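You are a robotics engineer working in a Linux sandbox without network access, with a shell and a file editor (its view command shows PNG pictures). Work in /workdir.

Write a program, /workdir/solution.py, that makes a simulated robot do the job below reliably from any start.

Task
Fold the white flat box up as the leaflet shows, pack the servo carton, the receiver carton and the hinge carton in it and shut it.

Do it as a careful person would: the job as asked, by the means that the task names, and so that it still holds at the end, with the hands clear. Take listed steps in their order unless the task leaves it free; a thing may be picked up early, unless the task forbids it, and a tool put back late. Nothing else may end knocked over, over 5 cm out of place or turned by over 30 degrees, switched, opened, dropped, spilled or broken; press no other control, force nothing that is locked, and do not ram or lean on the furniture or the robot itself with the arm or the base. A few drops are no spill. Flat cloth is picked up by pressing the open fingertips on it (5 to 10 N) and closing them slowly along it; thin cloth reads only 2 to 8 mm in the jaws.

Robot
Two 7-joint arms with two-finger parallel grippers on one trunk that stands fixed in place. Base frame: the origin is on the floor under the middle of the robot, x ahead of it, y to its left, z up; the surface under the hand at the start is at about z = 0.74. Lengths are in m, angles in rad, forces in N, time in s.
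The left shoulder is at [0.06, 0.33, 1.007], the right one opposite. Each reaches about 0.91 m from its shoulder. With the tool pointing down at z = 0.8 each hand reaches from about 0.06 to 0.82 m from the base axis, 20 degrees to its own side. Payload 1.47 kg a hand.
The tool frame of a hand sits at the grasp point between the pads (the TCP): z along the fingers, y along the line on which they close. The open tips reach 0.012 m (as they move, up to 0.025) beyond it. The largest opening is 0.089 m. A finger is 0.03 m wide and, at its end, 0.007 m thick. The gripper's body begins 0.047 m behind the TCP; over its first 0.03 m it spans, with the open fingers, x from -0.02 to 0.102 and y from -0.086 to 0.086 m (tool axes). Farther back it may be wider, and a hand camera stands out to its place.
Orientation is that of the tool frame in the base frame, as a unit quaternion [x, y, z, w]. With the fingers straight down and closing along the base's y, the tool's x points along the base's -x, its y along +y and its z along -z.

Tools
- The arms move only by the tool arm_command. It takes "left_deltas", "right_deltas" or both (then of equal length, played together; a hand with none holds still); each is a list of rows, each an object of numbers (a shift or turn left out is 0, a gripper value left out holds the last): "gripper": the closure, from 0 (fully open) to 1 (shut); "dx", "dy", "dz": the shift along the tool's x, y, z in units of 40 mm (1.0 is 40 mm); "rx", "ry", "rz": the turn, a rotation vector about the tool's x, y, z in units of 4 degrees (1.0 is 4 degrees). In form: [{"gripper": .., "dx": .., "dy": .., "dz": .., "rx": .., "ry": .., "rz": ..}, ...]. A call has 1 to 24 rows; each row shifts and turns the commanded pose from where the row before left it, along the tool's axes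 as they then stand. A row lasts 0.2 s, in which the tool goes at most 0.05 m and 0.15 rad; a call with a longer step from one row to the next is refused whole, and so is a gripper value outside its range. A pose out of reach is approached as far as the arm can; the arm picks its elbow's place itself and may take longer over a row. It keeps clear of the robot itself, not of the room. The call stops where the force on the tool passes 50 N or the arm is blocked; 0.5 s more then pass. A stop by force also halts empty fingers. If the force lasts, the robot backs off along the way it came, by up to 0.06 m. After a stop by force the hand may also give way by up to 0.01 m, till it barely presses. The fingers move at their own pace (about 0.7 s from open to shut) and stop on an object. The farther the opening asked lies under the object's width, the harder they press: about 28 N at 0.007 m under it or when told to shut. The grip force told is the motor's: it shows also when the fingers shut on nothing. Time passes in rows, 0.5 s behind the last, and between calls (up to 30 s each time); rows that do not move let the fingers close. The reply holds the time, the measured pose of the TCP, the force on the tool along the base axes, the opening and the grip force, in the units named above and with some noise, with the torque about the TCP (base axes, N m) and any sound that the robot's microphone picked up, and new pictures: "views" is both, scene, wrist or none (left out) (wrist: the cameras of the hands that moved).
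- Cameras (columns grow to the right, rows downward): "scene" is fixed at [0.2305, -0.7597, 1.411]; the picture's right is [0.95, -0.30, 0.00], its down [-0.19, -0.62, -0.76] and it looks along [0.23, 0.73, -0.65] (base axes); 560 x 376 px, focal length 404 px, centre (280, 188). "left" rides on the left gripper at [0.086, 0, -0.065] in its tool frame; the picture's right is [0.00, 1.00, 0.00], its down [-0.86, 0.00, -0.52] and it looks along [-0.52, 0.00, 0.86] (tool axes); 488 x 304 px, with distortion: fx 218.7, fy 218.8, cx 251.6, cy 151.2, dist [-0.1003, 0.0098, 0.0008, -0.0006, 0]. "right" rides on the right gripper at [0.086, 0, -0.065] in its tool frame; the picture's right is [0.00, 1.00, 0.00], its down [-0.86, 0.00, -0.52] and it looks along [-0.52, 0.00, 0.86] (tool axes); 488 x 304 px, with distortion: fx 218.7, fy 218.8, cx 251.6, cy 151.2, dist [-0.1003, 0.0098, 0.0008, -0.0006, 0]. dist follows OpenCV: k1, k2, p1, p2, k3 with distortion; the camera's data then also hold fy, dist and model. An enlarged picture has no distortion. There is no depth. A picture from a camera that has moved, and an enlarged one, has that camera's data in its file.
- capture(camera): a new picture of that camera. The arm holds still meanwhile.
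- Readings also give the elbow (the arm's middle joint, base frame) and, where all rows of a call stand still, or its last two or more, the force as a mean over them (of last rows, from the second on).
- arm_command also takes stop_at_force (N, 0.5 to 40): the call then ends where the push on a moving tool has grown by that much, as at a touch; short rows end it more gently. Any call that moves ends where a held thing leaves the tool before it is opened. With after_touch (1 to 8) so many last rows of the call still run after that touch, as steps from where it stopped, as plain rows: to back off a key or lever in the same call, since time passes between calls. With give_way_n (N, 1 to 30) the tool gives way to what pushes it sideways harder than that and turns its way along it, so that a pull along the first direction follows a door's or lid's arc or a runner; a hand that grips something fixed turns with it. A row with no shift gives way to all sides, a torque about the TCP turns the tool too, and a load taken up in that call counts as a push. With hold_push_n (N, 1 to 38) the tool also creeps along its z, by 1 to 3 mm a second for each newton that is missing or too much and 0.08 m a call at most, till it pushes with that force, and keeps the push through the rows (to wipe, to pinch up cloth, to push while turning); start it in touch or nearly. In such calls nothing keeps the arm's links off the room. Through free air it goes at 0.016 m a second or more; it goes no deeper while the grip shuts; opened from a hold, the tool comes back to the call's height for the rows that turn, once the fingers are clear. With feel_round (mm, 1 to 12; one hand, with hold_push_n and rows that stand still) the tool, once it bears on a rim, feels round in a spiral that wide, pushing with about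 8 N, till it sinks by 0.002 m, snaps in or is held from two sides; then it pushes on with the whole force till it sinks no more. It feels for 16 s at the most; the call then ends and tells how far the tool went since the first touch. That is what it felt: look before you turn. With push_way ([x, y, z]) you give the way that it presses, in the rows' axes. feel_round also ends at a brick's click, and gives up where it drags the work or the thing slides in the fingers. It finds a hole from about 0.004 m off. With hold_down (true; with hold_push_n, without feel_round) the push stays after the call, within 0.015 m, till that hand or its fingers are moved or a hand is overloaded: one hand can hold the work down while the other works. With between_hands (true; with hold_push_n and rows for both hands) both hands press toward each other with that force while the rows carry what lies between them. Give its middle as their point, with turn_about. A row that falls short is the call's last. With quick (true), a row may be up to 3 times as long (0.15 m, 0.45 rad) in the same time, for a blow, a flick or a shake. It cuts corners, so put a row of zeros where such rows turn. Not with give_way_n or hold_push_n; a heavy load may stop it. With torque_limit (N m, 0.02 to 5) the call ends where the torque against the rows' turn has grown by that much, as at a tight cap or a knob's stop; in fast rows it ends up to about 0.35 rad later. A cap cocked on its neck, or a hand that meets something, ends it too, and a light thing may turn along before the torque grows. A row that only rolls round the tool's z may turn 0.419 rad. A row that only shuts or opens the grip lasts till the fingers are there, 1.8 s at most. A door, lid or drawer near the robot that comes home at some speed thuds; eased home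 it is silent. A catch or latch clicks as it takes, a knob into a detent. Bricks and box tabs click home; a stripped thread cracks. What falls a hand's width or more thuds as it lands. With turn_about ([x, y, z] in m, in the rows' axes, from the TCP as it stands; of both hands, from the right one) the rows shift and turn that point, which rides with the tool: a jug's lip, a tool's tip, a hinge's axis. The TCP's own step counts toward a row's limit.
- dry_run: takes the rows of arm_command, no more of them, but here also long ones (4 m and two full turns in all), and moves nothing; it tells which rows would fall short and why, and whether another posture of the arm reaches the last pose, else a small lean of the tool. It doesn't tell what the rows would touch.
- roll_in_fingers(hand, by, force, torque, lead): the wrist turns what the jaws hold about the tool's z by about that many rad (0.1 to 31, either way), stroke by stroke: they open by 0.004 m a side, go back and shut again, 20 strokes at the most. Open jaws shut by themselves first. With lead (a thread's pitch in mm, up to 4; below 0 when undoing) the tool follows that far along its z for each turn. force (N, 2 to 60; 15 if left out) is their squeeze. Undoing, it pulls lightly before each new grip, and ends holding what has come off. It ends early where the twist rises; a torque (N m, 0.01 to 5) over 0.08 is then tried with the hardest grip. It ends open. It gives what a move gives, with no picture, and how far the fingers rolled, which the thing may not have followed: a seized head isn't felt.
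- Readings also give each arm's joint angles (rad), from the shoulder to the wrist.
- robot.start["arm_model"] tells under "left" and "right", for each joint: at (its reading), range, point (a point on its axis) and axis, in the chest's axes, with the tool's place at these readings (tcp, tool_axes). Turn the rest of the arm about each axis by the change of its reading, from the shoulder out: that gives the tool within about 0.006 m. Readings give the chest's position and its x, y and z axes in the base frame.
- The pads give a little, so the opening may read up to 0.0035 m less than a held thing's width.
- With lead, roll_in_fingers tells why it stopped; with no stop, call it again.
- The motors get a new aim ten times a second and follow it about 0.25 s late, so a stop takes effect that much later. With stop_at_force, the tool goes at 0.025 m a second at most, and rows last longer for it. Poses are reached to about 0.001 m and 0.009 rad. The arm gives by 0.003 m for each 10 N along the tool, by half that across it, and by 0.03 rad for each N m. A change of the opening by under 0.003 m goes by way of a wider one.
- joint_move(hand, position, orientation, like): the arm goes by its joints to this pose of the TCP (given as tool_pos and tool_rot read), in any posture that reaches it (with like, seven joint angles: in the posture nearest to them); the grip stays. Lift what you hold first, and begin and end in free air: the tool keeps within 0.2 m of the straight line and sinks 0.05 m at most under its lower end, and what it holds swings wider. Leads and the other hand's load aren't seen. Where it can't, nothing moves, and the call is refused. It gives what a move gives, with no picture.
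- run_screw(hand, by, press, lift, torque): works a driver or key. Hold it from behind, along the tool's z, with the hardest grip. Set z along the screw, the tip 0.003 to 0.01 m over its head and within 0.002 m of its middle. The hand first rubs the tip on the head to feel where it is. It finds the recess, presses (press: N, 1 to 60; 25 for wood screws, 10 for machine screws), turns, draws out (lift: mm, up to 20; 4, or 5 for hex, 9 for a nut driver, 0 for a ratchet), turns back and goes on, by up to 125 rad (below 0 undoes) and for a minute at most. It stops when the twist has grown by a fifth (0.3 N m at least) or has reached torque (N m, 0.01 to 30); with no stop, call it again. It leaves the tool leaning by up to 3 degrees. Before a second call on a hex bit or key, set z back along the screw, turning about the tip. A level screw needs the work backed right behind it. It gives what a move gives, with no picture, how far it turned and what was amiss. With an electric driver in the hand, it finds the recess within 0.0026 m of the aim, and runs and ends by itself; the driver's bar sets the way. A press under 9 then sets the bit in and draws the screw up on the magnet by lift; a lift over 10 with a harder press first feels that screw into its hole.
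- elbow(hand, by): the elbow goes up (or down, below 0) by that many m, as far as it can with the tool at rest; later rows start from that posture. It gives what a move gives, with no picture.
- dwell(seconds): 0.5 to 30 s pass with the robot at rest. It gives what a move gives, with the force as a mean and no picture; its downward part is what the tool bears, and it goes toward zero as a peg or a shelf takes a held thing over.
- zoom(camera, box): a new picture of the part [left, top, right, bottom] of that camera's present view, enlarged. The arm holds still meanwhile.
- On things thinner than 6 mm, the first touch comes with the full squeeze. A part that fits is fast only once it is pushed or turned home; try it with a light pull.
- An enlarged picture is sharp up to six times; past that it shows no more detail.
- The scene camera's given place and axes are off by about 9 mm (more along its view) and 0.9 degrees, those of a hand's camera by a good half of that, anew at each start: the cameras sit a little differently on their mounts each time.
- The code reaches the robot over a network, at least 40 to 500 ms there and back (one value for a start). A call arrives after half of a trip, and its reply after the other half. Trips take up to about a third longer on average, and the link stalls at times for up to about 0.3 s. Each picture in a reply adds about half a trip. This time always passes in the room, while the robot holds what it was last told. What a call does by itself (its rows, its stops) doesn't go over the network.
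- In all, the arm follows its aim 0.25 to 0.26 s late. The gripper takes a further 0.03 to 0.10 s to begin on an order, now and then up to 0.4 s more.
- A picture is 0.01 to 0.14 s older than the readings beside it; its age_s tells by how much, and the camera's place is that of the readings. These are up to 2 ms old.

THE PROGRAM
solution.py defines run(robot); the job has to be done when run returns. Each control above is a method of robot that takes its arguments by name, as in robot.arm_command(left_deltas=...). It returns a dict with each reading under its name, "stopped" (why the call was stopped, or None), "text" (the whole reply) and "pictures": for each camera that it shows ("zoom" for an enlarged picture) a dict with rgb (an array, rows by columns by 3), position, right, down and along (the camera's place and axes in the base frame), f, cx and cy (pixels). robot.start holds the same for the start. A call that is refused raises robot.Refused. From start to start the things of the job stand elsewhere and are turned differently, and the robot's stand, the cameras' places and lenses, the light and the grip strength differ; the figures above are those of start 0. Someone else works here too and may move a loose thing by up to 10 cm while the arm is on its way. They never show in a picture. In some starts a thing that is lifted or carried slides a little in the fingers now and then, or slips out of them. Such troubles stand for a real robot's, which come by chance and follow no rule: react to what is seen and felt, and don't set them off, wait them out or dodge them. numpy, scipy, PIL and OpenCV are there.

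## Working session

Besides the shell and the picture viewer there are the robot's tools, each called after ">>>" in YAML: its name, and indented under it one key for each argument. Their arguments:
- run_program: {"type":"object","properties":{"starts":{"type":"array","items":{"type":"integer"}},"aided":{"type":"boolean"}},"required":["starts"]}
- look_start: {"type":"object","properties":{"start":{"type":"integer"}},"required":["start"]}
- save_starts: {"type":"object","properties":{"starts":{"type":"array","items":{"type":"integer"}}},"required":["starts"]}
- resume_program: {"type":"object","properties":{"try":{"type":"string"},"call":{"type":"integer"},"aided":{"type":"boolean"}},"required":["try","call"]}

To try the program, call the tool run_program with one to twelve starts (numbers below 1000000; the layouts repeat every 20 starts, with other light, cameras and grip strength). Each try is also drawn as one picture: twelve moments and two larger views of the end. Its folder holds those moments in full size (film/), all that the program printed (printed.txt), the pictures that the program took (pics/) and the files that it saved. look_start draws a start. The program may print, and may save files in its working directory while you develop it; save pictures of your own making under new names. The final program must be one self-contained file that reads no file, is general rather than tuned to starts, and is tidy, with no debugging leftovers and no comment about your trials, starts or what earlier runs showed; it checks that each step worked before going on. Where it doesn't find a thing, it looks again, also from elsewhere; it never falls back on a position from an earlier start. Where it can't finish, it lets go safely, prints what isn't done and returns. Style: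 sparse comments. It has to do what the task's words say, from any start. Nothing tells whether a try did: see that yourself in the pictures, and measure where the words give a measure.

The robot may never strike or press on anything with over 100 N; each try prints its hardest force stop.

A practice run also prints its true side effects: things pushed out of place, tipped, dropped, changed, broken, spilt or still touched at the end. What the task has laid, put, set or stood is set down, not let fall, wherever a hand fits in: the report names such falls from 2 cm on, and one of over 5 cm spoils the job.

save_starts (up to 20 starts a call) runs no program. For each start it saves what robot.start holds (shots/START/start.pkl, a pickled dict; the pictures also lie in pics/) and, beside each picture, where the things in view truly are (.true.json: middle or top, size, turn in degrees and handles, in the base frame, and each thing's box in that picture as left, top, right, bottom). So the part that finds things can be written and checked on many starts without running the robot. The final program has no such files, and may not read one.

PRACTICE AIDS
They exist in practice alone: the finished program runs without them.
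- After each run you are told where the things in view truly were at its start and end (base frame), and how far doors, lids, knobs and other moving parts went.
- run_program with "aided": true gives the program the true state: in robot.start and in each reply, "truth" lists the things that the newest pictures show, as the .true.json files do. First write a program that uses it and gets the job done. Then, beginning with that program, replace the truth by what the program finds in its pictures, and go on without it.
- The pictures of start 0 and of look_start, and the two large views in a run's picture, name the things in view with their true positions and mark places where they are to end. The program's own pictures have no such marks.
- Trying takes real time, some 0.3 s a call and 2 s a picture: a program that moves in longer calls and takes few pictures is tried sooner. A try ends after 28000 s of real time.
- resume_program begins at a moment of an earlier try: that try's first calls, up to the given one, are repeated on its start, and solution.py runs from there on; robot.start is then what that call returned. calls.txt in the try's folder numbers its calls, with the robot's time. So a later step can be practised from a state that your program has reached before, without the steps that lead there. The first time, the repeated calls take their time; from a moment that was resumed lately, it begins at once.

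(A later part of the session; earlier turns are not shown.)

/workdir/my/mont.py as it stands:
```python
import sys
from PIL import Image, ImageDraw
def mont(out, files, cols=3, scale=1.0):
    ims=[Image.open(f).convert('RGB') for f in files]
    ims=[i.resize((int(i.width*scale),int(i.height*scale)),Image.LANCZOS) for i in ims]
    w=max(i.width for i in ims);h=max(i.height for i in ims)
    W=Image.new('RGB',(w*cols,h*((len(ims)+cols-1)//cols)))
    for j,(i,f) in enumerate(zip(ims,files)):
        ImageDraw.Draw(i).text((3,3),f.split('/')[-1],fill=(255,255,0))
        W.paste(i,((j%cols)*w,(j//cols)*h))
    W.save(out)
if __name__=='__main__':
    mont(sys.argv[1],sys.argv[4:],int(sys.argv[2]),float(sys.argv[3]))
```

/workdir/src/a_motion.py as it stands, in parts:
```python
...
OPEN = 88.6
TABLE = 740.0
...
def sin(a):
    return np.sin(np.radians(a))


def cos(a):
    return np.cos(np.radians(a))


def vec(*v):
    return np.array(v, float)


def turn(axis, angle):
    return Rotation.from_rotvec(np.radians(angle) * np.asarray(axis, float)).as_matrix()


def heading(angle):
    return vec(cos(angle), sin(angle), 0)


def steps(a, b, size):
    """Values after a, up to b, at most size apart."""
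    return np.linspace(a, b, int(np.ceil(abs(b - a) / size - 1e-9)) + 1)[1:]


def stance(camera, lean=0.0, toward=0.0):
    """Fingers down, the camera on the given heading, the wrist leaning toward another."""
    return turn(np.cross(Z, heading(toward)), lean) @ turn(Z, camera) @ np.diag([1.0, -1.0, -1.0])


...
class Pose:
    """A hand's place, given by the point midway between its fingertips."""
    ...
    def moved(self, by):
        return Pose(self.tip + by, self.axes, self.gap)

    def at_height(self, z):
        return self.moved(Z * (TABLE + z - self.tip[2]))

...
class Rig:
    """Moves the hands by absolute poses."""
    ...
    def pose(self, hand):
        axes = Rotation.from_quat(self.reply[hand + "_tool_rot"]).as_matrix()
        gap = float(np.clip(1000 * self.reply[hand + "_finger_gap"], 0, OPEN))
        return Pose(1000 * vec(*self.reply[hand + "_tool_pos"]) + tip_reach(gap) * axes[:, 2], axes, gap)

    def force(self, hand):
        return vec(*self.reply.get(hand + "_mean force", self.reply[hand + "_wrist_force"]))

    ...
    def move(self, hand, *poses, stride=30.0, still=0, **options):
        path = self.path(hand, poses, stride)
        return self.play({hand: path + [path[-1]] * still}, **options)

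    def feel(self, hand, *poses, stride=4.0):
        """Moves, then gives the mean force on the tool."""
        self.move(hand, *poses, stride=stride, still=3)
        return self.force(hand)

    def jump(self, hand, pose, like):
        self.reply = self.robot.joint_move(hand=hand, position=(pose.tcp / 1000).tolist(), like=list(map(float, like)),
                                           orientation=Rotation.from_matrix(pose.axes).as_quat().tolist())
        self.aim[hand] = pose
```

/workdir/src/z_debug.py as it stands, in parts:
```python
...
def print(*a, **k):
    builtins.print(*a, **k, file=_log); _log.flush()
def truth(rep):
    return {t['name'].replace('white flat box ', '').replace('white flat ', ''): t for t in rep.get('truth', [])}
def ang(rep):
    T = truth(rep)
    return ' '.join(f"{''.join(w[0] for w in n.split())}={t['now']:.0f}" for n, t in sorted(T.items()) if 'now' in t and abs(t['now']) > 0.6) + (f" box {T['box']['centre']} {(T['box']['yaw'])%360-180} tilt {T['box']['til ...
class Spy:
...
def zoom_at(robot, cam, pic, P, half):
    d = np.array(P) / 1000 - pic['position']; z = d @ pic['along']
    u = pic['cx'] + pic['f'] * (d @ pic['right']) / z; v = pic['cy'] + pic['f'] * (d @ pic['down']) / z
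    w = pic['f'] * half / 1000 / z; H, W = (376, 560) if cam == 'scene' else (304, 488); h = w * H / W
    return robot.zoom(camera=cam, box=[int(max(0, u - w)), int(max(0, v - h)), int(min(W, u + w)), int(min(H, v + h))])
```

View /workdir/my/m.png

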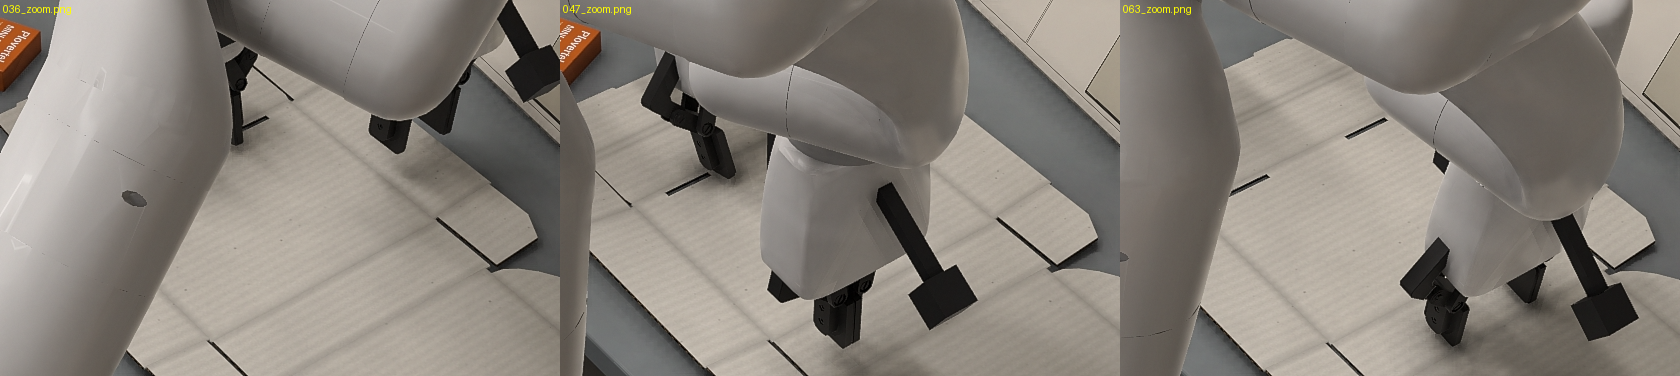

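```bash
cd /workdir && ls && cat src/a_motion.py
```

```text
last.sh
my
pics
runs
shots
solution.py
src
start0
"""Folds a flat mailer box, packs three cartons into it and shuts it.

Lengths are in mm, angles in degrees, forces in N. The box frame lies on the table under the
middle of the box's floor: y points to the front wall, x to the side that is far from the robot.
"""
import cv2
import numpy as np
from scipy.optimize import least_squares
from scipy.spatial.transform import Rotation

HANDS = ("left", "right")
X, Y, Z = np.eye(3)
OPEN = 88.6
TABLE = 740.0


class Failed(Exception):
    pass


def sin(a):
    return np.sin(np.radians(a))


def cos(a):
    return np.cos(np.radians(a))


def vec(*v):
    return np.array(v, float)


def turn(axis, angle):
    return Rotation.from_rotvec(np.radians(angle) * np.asarray(axis, float)).as_matrix()


def heading(angle):
    return vec(cos(angle), sin(angle), 0)


def steps(a, b, size):
    """Values after a, up to b, at most size apart."""
    return np.linspace(a, b, int(np.ceil(abs(b - a) / size - 1e-9)) + 1)[1:]


def stance(camera, lean=0.0, toward=0.0):
    """Fingers down, the camera on the given heading, the wrist leaning toward another."""
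    return turn(np.cross(Z, heading(toward)), lean) @ turn(Z, camera) @ np.diag([1.0, -1.0, -1.0])


def tip_reach(gap):
    """How far the fingertips stand beyond the TCP; the fingers swing on 55 mm links."""
    return np.sqrt(55.0 ** 2 - (gap / 2 - 9) ** 2) - 29.95


class Pose:
    """A hand's place, given by the point midway between its fingertips."""

    def __init__(self, tip, axes, gap):
        self.tip, self.axes, self.gap = np.array(tip, float), axes, gap

    @property
    def tcp(self):
        return self.tip - tip_reach(self.gap) * self.axes[:, 2]

    def moved(self, by):
        return Pose(self.tip + by, self.axes, self.gap)

    def at_height(self, z):
        return self.moved(Z * (TABLE + z - self.tip[2]))

    def with_gap(self, gap):
        return Pose(self.tip, self.axes, gap)

    def toward(self, other, stride, swing=7.0):
        spin = Rotation.from_matrix(self.axes.T @ other.axes).as_rotvec()
        way = max(np.linalg.norm(other.tip - self.tip), np.linalg.norm(other.tcp - self.tcp))
        n = max(1, int(np.ceil(max(way / stride, np.degrees(np.linalg.norm(spin)) / swing) - 1e-6)))
        return [Pose(self.tip + (other.tip - self.tip) * k / n,
                     self.axes @ Rotation.from_rotvec(spin * k / n).as_matrix(), other.gap)
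                for k in range(1, n + 1)]


class Rig:
    """Moves the hands by absolute poses."""

    def __init__(self, robot):
        self.robot = robot
        self.reply = robot.start
        self.aim = {hand: self.pose(hand) for hand in HANDS}

    def pose(self, hand):
        axes = Rotation.from_quat(self.reply[hand + "_tool_rot"]).as_matrix()
        gap = float(np.clip(1000 * self.reply[hand + "_finger_gap"], 0, OPEN))
        return Pose(1000 * vec(*self.reply[hand + "_tool_pos"]) + tip_reach(gap) * axes[:, 2], axes, gap)

    def force(self, hand):
        return vec(*self.reply.get(hand + "_mean force", self.reply[hand + "_wrist_force"]))

    def rows(self, hand, poses):
        rows, last = [], self.aim[hand]
        for pose in poses:
            shift = last.axes.T @ (pose.tcp - last.tcp) / 40
            spin = Rotation.from_matrix(last.axes.T @ pose.axes).as_rotvec(degrees=True) / 4
            row = dict(zip(("dx", "dy", "dz", "rx", "ry", "rz"), np.r_[shift, spin].round(7).tolist()))
            if pose.gap != last.gap:
                row["gripper"] = float(np.clip(1 - pose.gap / OPEN, 0, 1))
            rows.append(row)
            last = pose
        return rows

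    def play(self, paths, **options):
        """Plays one pose a row. False if a call was stopped or fell short."""
        n = max(map(len, paths.values()))
        paths = {hand: path + [path[-1]] * (n - len(path)) for hand, path in paths.items()}
        size = int(np.ceil(n / np.ceil(n / 24)))
        for first in range(0, n, size):
            part = {hand: path[first:first + size] for hand, path in paths.items()}
            rows = {hand + "_deltas": self.rows(hand, poses) for hand, poses in part.items()}
            self.reply = self.robot.arm_command(**rows, **options)
            whole = True
            for hand, poses in part.items():
                self.aim[hand] = poses[-1]
                if self.reply["stopped"] or hand + " hand out of reach" in self.reply["text"]:
                    now, gap = self.pose(hand), poses[-1].gap
                    self.aim[hand] = Pose(now.tcp + tip_reach(gap) * now.axes[:, 2], now.axes, gap)
                    whole = False
            if not whole:
                return False
        return True

    def path(self, hand, poses, stride):
        path = [self.aim[hand]]
        for pose in poses:
            path += path[-1].toward(pose, stride)
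        return path[1:]

    def move(self, hand, *poses, stride=30.0, still=0, **options):
        path = self.path(hand, poses, stride)
        return self.play({hand: path + [path[-1]] * still}, **options)

    def feel(self, hand, *poses, stride=4.0):
        """Moves, then gives the mean force on the tool."""
        self.move(hand, *poses, stride=stride, still=3)
        return self.force(hand)

    def jump(self, hand, pose, like):
        self.reply = self.robot.joint_move(hand=hand, position=(pose.tcp / 1000).tolist(), like=list(map(float, like)),
                                           orientation=Rotation.from_matrix(pose.axes).as_quat().tolist())
        self.aim[hand] = pose
```

```bash
cd /workdir && cat src/z_debug.py src/x1.py && cat last.sh
```

```text
# ---------------- debugging only
import builtins, time, pickle
np.set_printoptions(suppress=True, precision=1, linewidth=200)
_log = open('log.txt', 'w')
def print(*a, **k):
    builtins.print(*a, **k, file=_log); _log.flush()
def truth(rep):
    return {t['name'].replace('white flat box ', '').replace('white flat ', ''): t for t in rep.get('truth', [])}
def ang(rep):
    T = truth(rep)
    return ' '.join(f"{''.join(w[0] for w in n.split())}={t['now']:.0f}" for n, t in sorted(T.items()) if 'now' in t and abs(t['now']) > 0.6) + (f" box {T['box']['centre']} {(T['box']['yaw'])%360-180} tilt {T['box']['tilt']}" if 'box' in T else '')
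class Spy:
    def __init__(s, robot):
        s.r = robot; s.start = robot.start; s.Refused = robot.Refused; s.n = 0; s.last = robot.start
    def __getattr__(s, name):
        f = getattr(s.r, name)
        def call(**k):
            try: rep = f(**k)
            except s.Refused as e:
                print('   REFUSED', name, str(e)[:200]); raise
            s.n += 1; s.last = rep
            ex = [l[:190] for l in rep['text'].split('\n') if not l.startswith(('left_', 'right_', 'chest', 'time_s', 'left joints', 'right joints')) and 'as much as was asked' not in l]
            if ex and name in ('arm_command', 'joint_move', 'dwell'): print('   NOTE', s.n, ex)
            return rep
        return call
def zoom_at(robot, cam, pic, P, half):
    d = np.array(P) / 1000 - pic['position']; z = d @ pic['along']
    u = pic['cx'] + pic['f'] * (d @ pic['right']) / z; v = pic['cy'] + pic['f'] * (d @ pic['down']) / z
    w = pic['f'] * half / 1000 / z; H, W = (376, 560) if cam == 'scene' else (304, 488); h = w * H / W
    return robot.zoom(camera=cam, box=[int(max(0, u - w)), int(max(0, v - h)), int(min(W, u + w)), int(min(H, v + h))])

def natural(hand, pose):
    side = 1 if hand == "left" else -1
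    to = pose.tip - vec(60, 330 * side, 0)
    j1 = -side * np.arctan2(to[1], to[0])
    camera = np.arctan2(pose.axes[1, 0], pose.axes[0, 0])
    return [j1, 0.2, 0, 2.1, 0, 0.9, (j1 + side * camera + np.pi) % (2 * np.pi) - np.pi]

PEG = np.array([(15, 6), (8, 12.5)])

class Job:
    def __init__(self, robot):
        self.robot = robot = Spy(robot)
        self.rig = Rig(robot)
        self.sc = robot.capture(camera='scene')['pictures']['scene']
        self.locate()
    def locate(self):
        b = truth(self.robot.last)['box']
        self.origin = vec(b['centre'][0] * 1000, b['centre'][1] * 1000, TABLE); self.B = turn(Z, b['yaw'] - 180)
    def at(self, tip, axes, gap):
        return Pose(self.origin + self.B @ np.asarray(tip, float), self.B @ axes, gap)
    def log(self, tag, hand=None):
        s = ''
        if hand: s = f"{hand[0]} tip {self.B.T @ (self.rig.pose(hand).tip - self.origin)} gap {self.rig.pose(hand).gap:.1f} F {self.B.T @ self.rig.force(hand)}"
        print(f'[{self.robot.n}]', tag, s, ang(self.robot.last))
    def snap(self, y=0, half=190):
        zoom_at(self.robot, 'scene', self.sc, self.origin + self.B @ vec(0, y, 30), half)
    def goto(self, hand, pose, over=90):
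        rig = self.rig; now = rig.aim[hand]
        h = max(over, now.tip[2] - TABLE)
        rig.move(hand, now.at_height(h), pose.at_height(max(over, pose.tip[2] - TABLE)), pose)
    def hold(self, hand, x, y, axes, gap, force=24):
        rig = self.rig
        low = 15 * abs(axes[2, 0]) + 3
        self.goto(hand, self.at((x, y, low + 6), axes, gap))
        to = rig.aim[hand].tip - vec(60, 330 if hand == 'left' else -330, 0); to[2] = 0; to /= np.linalg.norm(to)
        F = rig.feel(hand, self.at((x, y, low), axes, gap), self.at((x, y, low - 11), axes, gap).moved(-4 * to))
        self.log('hold', hand)
        F = rig.feel(hand, rig.aim[hand].moved(vec(F[0] / 1.5, F[1] / 1.5, (F[2] - force) / 1.6)))
        self.log('hold', hand)
    def raise_panel(self, hand, hinge, out, length, camera, to, lean=8, gap=36):
        rig = self.rig
        u = heading(out); axes = stance(camera, lean, out)
        inward = -axes[:, 1] * np.sign(axes[:, 1] @ u)
        def pad(r, z): return self.at(vec(*hinge, 0) + r * u + z * Z + inward * gap / 2, axes, gap)
        def arc(a, r, dr=0, dz=0): return pad(r * cos(a) + 1.5 * sin(a) + dr, r * sin(a) + 1.5 - 1.5 * cos(a) + dz)
        self.goto(hand, pad(length + 7, 8))
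        F = rig.feel(hand, pad(length + 7, -1.5)); self.log('down', hand)
        r = length - 12
        F = rig.feel(hand, pad(r, -1.5), stride=3); self.log('pushed', hand)
        push = (self.B @ u) @ F - 0.3 * F[2]
        r -= np.clip((11 - push) / 0.7, -4, 8)
        F = rig.feel(hand, pad(r, -1), *[arc(a, r) for a in steps(0, 30, 5)]); self.log(f'lifted r={r:.0f}', hand)
        F = rig.feel(hand, *[arc(a, r + (a - 30) / 8) for a in steps(30, 75, 5)]); self.log('lifted', hand)
        def sweep(a, s=14):
            return arc(a, length, -s * sin(lean), -s * cos(lean)) if a < 90 - lean else arc(a, length - s)
        rig.feel(hand, arc(55, length + 4), arc(30, length + 6), pad(length + 4, 8), stride=8); self.log('released', hand)
        rig.feel(hand, *[sweep(a) for a in steps(25, 90, 8)], stride=8); self.log('90', hand)
        rig.feel(hand, *[sweep(a) for a in steps(90, to, 8)], stride=8); self.log('over', hand)
        rig.move(hand, *[sweep(a) for a in steps(to, 60, 12)], stride=12); self.log('back', hand)
    def fold_ear(self, hand, sx, sy, axes, to=150):
        rig = self.rig
        def peg(a, r=40, z=24):
            e = vec(-sx * sin(a), sy * cos(a), 0); n = vec(sx * cos(a), sy * sin(a), 0)
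            m = np.abs([n @ axes[:, 0], n @ axes[:, 1]])
            return self.at(vec(sx * 97.5, sy * 78.3, z) + r * e + n * (1.5 + (PEG @ m).max()), axes, 0)
        self.goto(hand, peg(-22))
        rig.feel(hand, *[peg(a) for a in steps(-22, to, 10)], stride=10); self.log('ear over', hand)
        rig.move(hand, *[peg(a) for a in steps(to, 60, 15)], stride=15); self.log('ear back', hand)

def run(robot):
    j = Job(robot); rig = j.rig
    for hand, p in (('left', j.at((0, 200, 200), stance(90), OPEN)), ('right', j.at((-50, -200, 200), stance(-90), OPEN))):
        rig.jump(hand, p, natural(hand, p))
    j.snap(-30, 230)
    j.hold('left', 0, 70, stance(90, 15, 90), 56)
    j.locate(); j.raise_panel('right', (-96.5, -30), 180, 53.5, -90, 155)
    j.locate(); j.raise_panel('right', (96.5, -30), 0, 53.5, -90, 155)
    j.locate(); j.snap()
    j.fold_ear('right', 1, -1, stance(-90)); j.fold_ear('right', -1, -1, stance(-90))
    j.snap()
    j.hold('right', 0, -115, stance(-90, 10, -90), 56)
    rig.move('left', rig.aim['left'].at_height(20), stride=8); j.locate()
    j.fold_ear('left', 1, 1, stance(90)); j.fold_ear('left', -1, 1, stance(90))
    j.goto('left', j.at((0, 180, 100), stance(0), 36))
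    j.snap(); j.log('end')
    print(rig.reply['left_joint angles'], rig.reply['right_joint angles'])
#!/bin/bash
date; d=$(ls -d runs/* | tail -1); echo $d; cat $d/log.txt; tail -5 $d/printed.txt
n=${1:-6}; python3 my/mont.py my/m.png 3 1 $(ls $d/pics/*zoom.png | tail -$n)
```

View /workdir/start0/pics/000_scene.png

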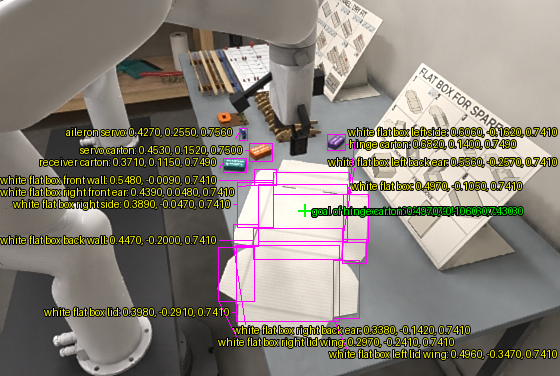

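```bash
cd /workdir && ls runs runs/014 runs/002/pics my pics | head -80; cat runs/014/log.txt | head -40; cat runs/013/log.txt | head -40
```

```text
my:
e1.py
e2.py
e3.py
e4.py
e5.py
e6.py
lib0.py
m.png
mont.py
outline.py
scenes0.png
scenes1.png

pics:

runs:
002_start0
003_start3
004_start3
005_start3
006_start3
007_start3
008_start3
009_start3
010_start3
011_start3
012_start3
013_start3
014_start3ls: cannot access 'runs/014': No such file or directory
ls: cannot access 'runs/002/pics': No such file or directory
cat: runs/014/log.txt: No such file or directory
cat: runs/013/log.txt: No such file or directory
```

```bash
cd /workdir && ls runs/002_start0 runs/002_start0/pics | head -40; cat runs/014_start3/log.txt | head -40; cat runs/013_start3/log.txt | head -40
```

```text
runs/002_start0:
calls.txt
film
film.png
pics
printed.txt
solution.py

runs/002_start0/pics:
000_left.json
000_left.png
000_right.json
000_right.png
000_scene.json
000_scene.png
001_zoom.json
001_zoom.png
002_zoom.json
002_zoom.png
003_zoom.json
003_zoom.png
004_zoom.json
004_zoom.png
005_zoom.json
005_zoom.png
006_zoom.json
006_zoom.png
007_zoom.json
007_zoom.png
[6] hold l tip [ 0.6 70.6  6.5] gap 57.7 F [-2.4  0.3 17. ]  box [0.496, -0.049, 0.741] -2.0 tilt 0
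[7] hold l tip [-0.  70.5  6.1] gap 58.2 F [-1.8  0.  21.7]  box [0.496, -0.049, 0.741] -2.0 tilt 0
[9] down r tip [-139.   -30.     3.5] gap 36.6 F [-1.2 -1.3  5.1]  box [0.496, -0.049, 0.742] -2.0 tilt 0
[10] pushed r tip [-126.9  -29.5    2.9] gap 39.4 F [-14.1  -1.8  13.7]  box [0.498, -0.049, 0.741] -2.0 tilt 0
[11] lifted r=40 r tip [-119.6  -32.6   19.3] gap 37.4 F [-7.6 -1.8 -1.6] bw=-2 fw=3 lfe=3 rfe=2 rs=12 box [0.504, -0.049, 0.746] 0.0 tilt 3
[12] lifted r tip [-92.6 -30.3  47.4] gap 36.2 F [-0.2  0.1  0.2] bw=-1 lfe=1 rfe=1 rs=6 box [0.505, -0.049, 0.742] 0.0 tilt 0
[13] released r tip [-136.8  -31.1   10.9] gap 36.2 F [0.  0.2 0.1] bw=-1 lfe=1 rfe=1 rs=6 box [0.505, -0.049, 0.742] 0.0 tilt 0
[14] 90 r tip [-80.3 -30.6  43.7] gap 36.2 F [ 0.3 -0.1  0.2] bw=-1 lfe=1 rfe=1 rs=6 box [0.505, -0.049, 0.742] 0.0 tilt 0
[15] over r tip [-44.3 -29.9  22.1] gap 36.2 F [-0.2  0.1  0. ] bw=-1 lfe=1 rfe=1 rs=6 box [0.505, -0.049, 0.742] 0.0 tilt 0
[16] back r tip [-104.9  -30.3   35.9] gap 36.2 F [ 0.2  0.5 -0.1] bw=-1 lfe=1 rfe=1 rs=6 box [0.505, -0.049, 0.742] 0.0 tilt 0
[18] down r tip [139.7 -30.4   3.1] gap 36.2 F [-0.7 -1.   2.8] bw=-1 lfe=1 rfe=1 rs=6 box [0.505, -0.049, 0.742] 0.0 tilt 0
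[19] pushed r tip [125.7 -32.8   3.3] gap 37.6 F [ 8.  -1.1  0.8] lfe=1 rfe=1 rs=6 box [0.501, -0.048, 0.742] -1.0 tilt 0
[20] lifted r=37 r tip [117.2 -34.9  22.3] gap 38.1 F [ 9.5 -1.9 -1. ] bw=-2 fw=3 lfe=2 ls=15 rfe=3 rs=7 box [0.495, -0.048, 0.746] -2.0 tilt 3
[21] lifted r tip [ 91.1 -30.3  44.7] gap 36.6 F [-0.2 -0.  -0.3] lfe=1 ls=6 rfe=1 rs=7 box [0.495, -0.048, 0.742] -2.0 tilt 0
[22] released r tip [135.3 -30.1  10.9] gap 36.6 F [-0.2  0.2 -0.1] lfe=1 ls=6 rfe=1 rs=7 box [0.495, -0.048, 0.742] -2.0 tilt 0
[23] 90 r tip [ 79.7 -31.   44. ] gap 36.6 F [ 0.1 -0.   0.2] lfe=1 ls=6 rfe=1 rs=7 box [0.495, -0.048, 0.742] -2.0 tilt 0
[24] over r tip [ 42.7 -30.   23.1] gap 36.6 F [-0.1 -0.1 -0.2] lfe=1 ls=6 rfe=1 rs=7 box [0.495, -0.048, 0.742] -2.0 tilt 0
[25] back r tip [105.2 -30.3  36.1] gap 36.6 F [-0.6 -0.1  0.1] lfe=1 ls=6 rfe=1 rs=7 box [0.495, -0.048, 0.742] -2.0 tilt 0
[28] ear over r tip [ 63.5 -52.6  23.9] gap 0.0 F [-0.   0.1  0.1] lfe=1 ls=6 rfe=1 rs=7 box [0.496, -0.048, 0.742] -2.0 tilt 0
[29] ear back r tip [  71.2 -114.    23.4] gap 0.0 F [ 0.  -0.2  0.2] lfe=1 ls=6 rfe=1 rs=7 box [0.496, -0.048, 0.742] -2.0 tilt 0
[31] ear over r tip [-62.9 -52.1  24.7] gap 0.0 F [ 0.   0.1 -0.2] lfe=1 ls=6 rfe=1 rs=7 box [0.496, -0.048, 0.742] -2.0 tilt 0
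[32] ear back r tip [ -71.3 -114.    24.7] gap 0.0 F [-0.3 -0.5  0.4] lfe=1 ls=6 rfe=1 rs=7 box [0.496, -0.048, 0.742] -2.0 tilt 0
[35] hold r tip [  -0.4 -115.8    4.9] gap 58.0 F [-2.8  0.7 17.5] lfe=1 ls=6 rfe=1 rs=7 box [0.496, -0.048, 0.741] -2.0 tilt 0
[36] hold r tip [  -0.5 -115.7    4.8] gap 59.8 F [-3.9 -0.1 25.1] lfe=1 ls=6 rfe=1 rs=7 box [0.496, -0.048, 0.741] -2.0 tilt 0
   NOTE 37 ['stopped in row 4 (left hand): the held thing left the tool; the commanded pose is now the measured one']
[39] ear over l tip [64.  52.1 24.7] gap 0.2 F [-0.1  0.2 -0.1] lfe=1 ls=6 box [0.496, -0.048, 0.742] -2.0 tilt 0
[40] ear back l tip [ 71.7 113.6  24.8] gap 0.2 F [-0.7 -0.5  0.1] lfe=1 ls=6 box [0.496, -0.048, 0.742] -2.0 tilt 0
[42] ear over l tip [-62.8  51.7  23. ] gap 0.2 F [-0.1 -0.   0. ] rfe=1 rs=7 box [0.496, -0.048, 0.742] -2.0 tilt 0
[43] ear back l tip [-71.4 113.5  24. ] gap 0.2 F [ 0.3 -0.1 -0.4] rfe=1 rs=7 box [0.496, -0.048, 0.741] -2.0 tilt 0
[45] end  ls=7 rs=7 box [0.496, -0.048, 0.741] -2.0 tilt 0
[0.159, 0.185, 0.272, 2.136, -0.072, 0.824, 0.442] [0.028, 0.314, 0.288, 2.344, 0.162, 0.438, 1.763]
[-0.81  0.   22.18]
3 1 [ 0.01  0.07 -0.32] [-157.3  -30.     1.3] [-1.09  0.55  2.36] [-137.2  -29.7    2.9]
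   12 [ 0.05  0.1  -0.02] [-136.6  -30.1    9.2] tq 0  box [0.496, -0.049, 0.741] 178.0 tilt 0
3 0 [ 0.01  0.25 -0.22] [-157.8  -30.     0.8] [-10.27  -2.34   3.76] [-142.3  -31.3    0.5]
   12 [-7.9  -0.53 -0.94] [-141.4  -31.7    6.8] tq 90 rs=7 box [0.502, -0.048, 0.741] 179.0 tilt 0
3 -1.5 [-0.93 -0.63  3.78] [-157.1  -29.6    0.4] [-9.69  0.74  4.26] [-141.8  -29.7    0.2]
   12 [-7.74  0.3  -1.24] [-140.2  -30.9    7.2] tq 108 rs=7 box [0.504, -0.048, 0.741] 179.0 tilt 0
6 1 [-0.11 -0.24  0.21] [-156.4  -30.     2.1] [-1.73 -0.12  2.63] [-136.7  -29.9    3.3]
   12 [ 0.14 -0.01 -0.09] [-135.   -29.8    9.2] tq 3  box [0.503, -0.048, 0.741] 179.0 tilt 0
6 0 [-0.13 -0.21 -0.17] [-156.3  -30.3    1.6] [-0.58  0.03  2.88] [-137.1  -29.4    3.3]
   12 [-0.04 -0.08 -0.04] [-136.3  -30.     9.7] tq 2  box [0.503, -0.048, 0.741] 179.0 tilt 0
6 -1.5 [-0.31  0.3   1.16] [-156.9  -29.9    0.6] [-5.35  0.74  2.65] [-141.   -29.5    0.6]
   12 [-5.07  1.53 -0.99] [-139.7  -30.4    8.1] tq 84 rs=8 box [0.504, -0.049, 0.741] 180.0 tilt 0
12 0 [0.4  0.09 0.6 ] [-157.2  -29.8    1.3] [-3.79 -0.07  6.69] [-138.   -29.2    3.2]
   12 [ 0.06 -0.11  0.03] [-136.4  -29.6    9.4] tq -2  box [0.504, -0.049, 0.741] 180.0 tilt 0
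12 -2 [-2.29 -0.87  5.26] [-157.8  -29.7    1.1] [-5.89  0.35  7.6 ] [-140.5  -29.2    1. ]
   12 [-5.14  1.26 -1.1 ] [-139.3  -30.3    7.2] tq 85 rs=7 box [0.504, -0.049, 0.741] 180.0 tilt 0
4 -1.5 [-0.8   0.19  3.18] [-157.   -29.5    0.5] [-5.97 -0.12  3.58] [-140.3  -29.8    0.4]
   12 [-5.6   1.65 -1.21] [-139.2  -30.8    8.2] tq 99 rs=8 box [0.504, -0.049, 0.741] 180.0 tilt 0
   20 [-7.34  0.12 -1.56] [-137.5  -31.7   11. ] tq 148 rs=12 box [0.505, -0.049, 0.741] -180.0 tilt 0
   60 [-11.12  -1.46   4.7 ] [-123.4  -31.6   34.9] tq 191 rs=41 box [0.507, -0.049, 0.741] -179.0 tilt 0
   90 [-11.5   -6.52  21.06] [-101.2  -30.4   49.9] tq 215 rs=70 box [0.507, -0.049, 0.741] -179.0 tilt 0
   50 [-8.11 -3.03  5.77] [-125.7  -31.6   31.3] tq 7 rs=36 box [0.507, -0.048, 0.741] -179.0 tilt 0
   90 [-11.16  -5.75  20.98] [-101.   -30.    49.9] tq 185 rs=70 box [0.508, -0.048, 0.741] -179.0 tilt 0
   50 [-7.56 -2.98  5.82] [-125.7  -31.1   31.4] tq -17 rs=36 box [0.508, -0.048, 0.741] -179.0 tilt 0
   110 [-3.83 -0.16  1.83] [-86.7 -30.   38.7] tq 138 rs=88 box [0.508, -0.048, 0.741] -179.0 tilt 0
   70 [-0.92  0.71 -0.17] [-111.5  -30.    38.1] tq 39 rs=60 box [0.508, -0.048, 0.741] -179.0 tilt 0
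   130 [-3.06  0.35  3.52] [-73.5 -29.7  34.1] tq 142 rs=108 box [0.507, -0.048, 0.741] -179.0 tilt 0
   85 [-0.84 -0.43 -0.52] [-101.8  -30.    40.2] tq 40 rs=71 box [0.507, -0.048, 0.741] -179.0 tilt 0
   130 [-2.56  0.32  3.42] [-73.5 -29.8  34.6] tq 126 rs=109 box [0.507, -0.048, 0.741] -179.0 tilt 0
   130 [-2.84  0.05  2.9 ] [-73.6 -29.9  34.5] tq 128 rs=109 box [0.507, -0.048, 0.741] -179.0 tilt 0
   85 [-0.87  0.47  0.06] [-101.9  -29.9   40. ] tq 33 rs=71 box [0.507, -0.048, 0.741] -179.0 tilt 0
   150 [-1.71  0.36  4.82] [-64.  -29.1  25.3] tq 145 rs=131 box [0.507, -0.048, 0.741] -179.0 tilt 0
   100 [-0.54 -0.15 -0.35] [-91.9 -30.2  39.6] tq 23 rs=82 box [0.507, -0.048, 0.741] -179.0 tilt 0
rs=72 box [0.507, -0.048, 0.741] -179.0 tilt 0
rs=72 box [0.507, -0.048, 0.741] -179.0 tilt 0
rs=72 box [0.506, -0.048, 0.741] -179.0 tilt 0
```

```bash
cd /workdir && cat >> src/z_debug.py <<'EOF'
_data = []
_feel = Rig.feel
def _feel2(self, hand, *a, **k):
    F = _feel(self, hand, *a, **k)
    p = self.pose(hand); q = self.aim[hand]
    _data.append(dict(hand=hand, tcp=p.tcp, axes=p.axes, atcp=q.tcp, aaxes=q.axes, F=F, M=self.reply[hand + '_moment'], q=self.reply[hand + '_joint angles'], gap=p.gap))
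    pickle.dump(_data, open('stiff.pkl', 'wb'))
    return F
Rig.feel = _feel2
EOF
cat > src/x2.py <<'EOF'

def natural(hand, pose):
    side = 1 if hand == "left" else -1
    to = pose.tip - vec(60, 330 * side, 0)
    j1 = -side * np.arctan2(to[1], to[0])
    camera = np.arctan2(pose.axes[1, 0], pose.axes[0, 0])
    return [j1, 0.2, 0, 2.1, 0, 0.9, (j1 + side * camera + np.pi) % (2 * np.pi) - np.pi]

PEG = np.array([(15, 6), (8, 12.5)])

class Job:
    def __init__(self, robot):
        self.robot = robot = Spy(robot)
        self.rig = Rig(robot)
        self.sc = robot.capture(camera='scene')['pictures']['scene']
        self.locate()
    def locate(self):
        b = truth(self.robot.last)['box']
        self.origin = vec(b['centre'][0] * 1000, b['centre'][1] * 1000, TABLE); self.B = turn(Z, b['yaw'] - 180)
    def at(self, tip, axes, gap):
        return Pose(self.origin + self.B @ np.asarray(tip, float), self.B @ axes, gap)
    def log(self, tag, hand=None):
        s = ''
        if hand: s = f"{hand[0]} tip {self.B.T @ (self.rig.pose(hand).tip - self.origin)} gap {self.rig.pose(hand).gap:.1f} F {self.B.T @ self.rig.force(hand)}"
        print(f'[{self.robot.n}]', tag, s, ang(self.robot.last))
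    def snap(self, y=0, half=190):
        zoom_at(self.robot, 'scene', self.sc, self.origin + self.B @ vec(0, y, 30), half)
    def up(self, hand, h=90):
        to = self.rig.aim[hand].at_height(max(h, self.rig.aim[hand].tip[2] - TABLE))
        self.rig.move(hand, to, stride=20) or self.rig.move(hand, to)
    def goto(self, hand, pose, over=90):
        rig = self.rig; now = rig.aim[hand]
        h = max(over, now.tip[2] - TABLE)
        way = now.at_height(h), pose.at_height(max(over, pose.tip[2] - TABLE)), pose
        rig.move(hand, *way) or rig.move(hand, *way)
    def hold(self, hand, x, y, axes, gap, force=26):
        rig = self.rig
        low = 15 * abs(axes[2, 0]) + 3
        self.goto(hand, self.at((x, y, low + 6), axes, gap))
        to = rig.aim[hand].tip - vec(60, 330 if hand == 'left' else -330, 0); to[2] = 0; to /= np.linalg.norm(to)
        F = rig.feel(hand, self.at((x, y, low), axes, gap), self.at((x, y, low - 11), axes, gap).moved(-4 * to))
        F = rig.feel(hand, rig.aim[hand].moved(vec(F[0] / 1.5, F[1] / 1.5, (F[2] - force) / 1.6)))
        self.log('hold', hand)
    def raise_panel(self, hand, hinge, hinge2, out, length, camera, to, lean=8, gap=36):
        rig = self.rig
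        u = heading(out); axes = stance(camera, lean, out)
        inward = -axes[:, 1] * np.sign(axes[:, 1] @ u)
        def pad(r, z): return self.at(vec(*hinge, 0) + r * u + z * Z + inward * gap / 2, axes, gap)
        def arc(a, r, dr=0, dz=0): return pad(r * cos(a) + 1.5 * sin(a) + dr, r * sin(a) + 1.5 - 1.5 * cos(a) + dz)
        self.goto(hand, pad(length + 7, 8))
        F = rig.feel(hand, pad(length + 7, -1.5)); self.log('down', hand)
        r = length - 12; dz = -1.5 - 2 * u[0]
        F = rig.feel(hand, pad(length, -1.5), pad(r, dz), stride=3); self.log('pushed', hand)
        r -= 2
        F = rig.feel(hand, *[arc(a, r, 0, dz + 1.5) for a in steps(0, 30, 5)]); self.log(f'lifted r={r:.0f}', hand)
        F = rig.feel(hand, *[arc(a, r, 0, dz + 1.5) for a in steps(30, 60, 5)]); self.log('lifted', hand)
        rig.feel(hand, arc(35, length + 4), pad(length + 6, 8), stride=8); self.log('released', hand)
        self.locate()
        def sweep(a, s=14): return arc(a, length - s)
        rig.feel(hand, pad(length + 2, 3), *[sweep(a) for a in steps(0, 75, 8)], stride=6); self.log('75', hand)
        rig.feel(hand, sweep(40), pad(length, 15), stride=10); self.log('rel', hand)
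        hinge = hinge2
        rig.feel(hand, pad(length, 15), stride=20)
        rig.feel(hand, *[sweep(a) for a in steps(30, to, 8)], stride=8); self.log('over', hand)
        rig.move(hand, *[sweep(a) for a in steps(to, 60, 12)], stride=12); self.log('back', hand)
    def fold_ear(self, hand, sx, sy, axes, to=150):
        rig = self.rig
        def peg(a, r=40, z=24):
            e = vec(-sx * sin(a), sy * cos(a), 0); n = vec(sx * cos(a), sy * sin(a), 0)
            m = np.abs([n @ axes[:, 0], n @ axes[:, 1]])
            return self.at(vec(sx * 97.5, sy * 78.3, z) + r * e + n * (1.5 + (PEG @ m).max()), axes, 0)
        self.goto(hand, peg(-22))
        rig.feel(hand, *[peg(a) for a in steps(-22, 60, 10)], stride=10); self.log('ear 60', hand)
        rig.feel(hand, *[peg(a) for a in steps(60, to, 10)], stride=10); self.log('ear over', hand)
        rig.move(hand, *[peg(a) for a in steps(to, 60, 15)], stride=15); self.log('ear back', hand)

def run(robot):
    j = Job(robot); rig = j.rig
    for hand, p in (('left', j.at((0, 200, 200), stance(90), OPEN)), ('right', j.at((-50, -200, 200), stance(-90), OPEN))):
        rig.jump(hand, p, natural(hand, p))
    j.snap(-30, 230)
    j.hold('left', 0, 45, stance(90, 22, 90), 58)
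    j.locate(); j.raise_panel('right', (-96.5, 30), (-96.5, -35), 180, 53.5, -90, 165)
    j.locate(); j.raise_panel('right', (96.5, 30), (96.5, -35), 0, 53.5, -90, 165)
    j.locate(); j.snap()
    j.fold_ear('right', 1, -1, stance(-90)); j.fold_ear('right', -1, -1, stance(-90))
    j.snap()
    j.up('right'); j.up('left'); j.log('end')
EOF
python3 - <<'EOF'
import re
s=open('/workdir/src/x2.py').read()
s=s.replace("""        self.goto(hand, pad(length + 7, 8))
""","""        first = hinge; hinge = hinge2; self.goto(hand, pad(length + 15, 20)); hinge = first; rig.move(hand, pad(length + 7, 8))
""")
open('/workdir/src/x2.py','w').write(s)
EOF
cat src/a_motion.py src/z_debug.py src/x2.py > solution.py
```

```text
(no output)
```

>>> run_program:
  starts: [3]
  aided: true

```text
start 3: the program ran to its end; ended at 121 s after 44 calls; force stops 2, the hardest at 58 N; side effects: none; picture: runs/015_start3/film.png
truly, at the start (base frame, m): white flat box middle [0.496, -0.049, 0.741], turned 178.0 degrees; servo carton middle [0.454, 0.197, 0.75], turned -156.0 degrees; white flat box inside top [0.496, -0.051, 0.743], turned 178.0 degrees; receiver carton middle [0.362, 0.263, 0.749], turned -24.0 degrees; hinge carton middle [0.672, 0.241, 0.749], turned -6.0 degrees; aileron servo middle [0.427, 0.355, 0.756], turned -82.0 degrees; wing rib middle [0.583, 0.332, 0.761], turned -90.0 degrees; wing rib middle [0.587, 0.304, 0.761], turned -90.0 degrees; wing rib middle [0.591, 0.36, 0.761], turned -90.0 degrees; wing rib middle [0.585, 0.388, 0.761], turned -90.0 degrees; wing rib middle [0.59, 0.416, 0.761], turned -90.0 degrees; white flat box right side middle [0.373, -0.045, 0.741], turned to 0.0 degrees (shut 90.0, open 0.0); root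 brace middle [0.447, 0.465, 0.752], turned -90.0 degrees; wing rib middle [0.582, 0.444, 0.761], turned -90.0 degrees; white flat box back wall middle [0.493, -0.158, 0.741], turned to -0.0 degrees (shut 90.0, open 0.0); servo mount middle [0.391, 0.465, 0.755], turned -90.0 degrees
truly, at the end (base frame, m): white flat box middle [0.506, -0.042, 0.741], turned -176.0 degrees; servo carton middle [0.454, 0.197, 0.75], turned -156.0 degrees; white flat box inside top [0.506, -0.043, 0.743], turned -176.0 degrees; receiver carton middle [0.362, 0.263, 0.749], turned -24.0 degrees; hinge carton middle [0.672, 0.241, 0.749], turned -6.0 degrees; white flat box right back ear middle [0.438, -0.127, 0.774], turned to 86.0 degrees (shut 90.0, open 0.0); white flat box front wall middle [0.499, 0.066, 0.742], turned to 0.1 degrees (shut 90.0, open 0.0); white flat box right side middle [0.404, -0.048, 0.768], turned to 77.8 degrees (shut 90.0, open 0.0); white flat box back wall middle [0.513, -0.15, 0.741], turned to 0.0 degrees (shut 90.0, open 0.0); white flat box left side middle [0.61, -0.035, 0.767], turned to 73.0 degrees (shut 90.0, open 0.0); white flat box wall top middle [0.497, 0.096, 0.742], turned to -0.0 degrees (shut 90.0, open 0.0); white flat box right lid wing middle [0.408, -0.263, 0.742], turned to 0.0 degrees (shut 90.0, open 0.0); white flat box right front ear middle [0.387, 0.056, 0.765], turned to -21.6 degrees (shut 90.0, open 0.0); white flat box left front ear middle [0.606, 0.073, 0.766], turned to -7.0 degrees (shut 90.0, open 0.0); white flat box inner wall middle [0.495, 0.126, 0.742], turned to -0.0 degrees (shut 90.0, open 0.0); white flat box lid middle [0.52, -0.252, 0.741], turned to -0.0 degrees (shut 90.0, open 0.0)
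truly, parts that move: white flat box right side turns from 90 (shut) to 0 (open) degrees: 0 at the start, 0 to 151 on the way, 77.8 at the end; white flat box back wall turns from 90 (shut) to 0 (open) degrees: -0 at the start, -0 to 0.2 on the way, 0 at the end; white flat box inner wall turns from 90 (shut) to 0 (open) degrees: -0 at the start, -0 to -0 on the way, -0 at the end; white flat box wall top turns from 90 (shut) to 0 (open) degrees: -0 at the start, -0 to -0 on the way, -0 at the end; white flat box front wall turns from 90 (shut) to 0 (open) degrees: -0 at the start, -0 to 0.1 on the way, 0.1 at the end; white flat box right front ear turns from 90 (shut) to 0 (open) degrees: -0 at the start, -41.5 to -0 on the way, -21.6 at the end; white flat box left front ear turns from 90 (shut) to 0 (open) degrees: -0 at the start, -19.3 to -0 on the way, -7 at the end; white flat box lid turns from 90 (shut) to 0 (open) degrees: 0 at the start, -0.1 to 0 on the way, -0 at the end
```

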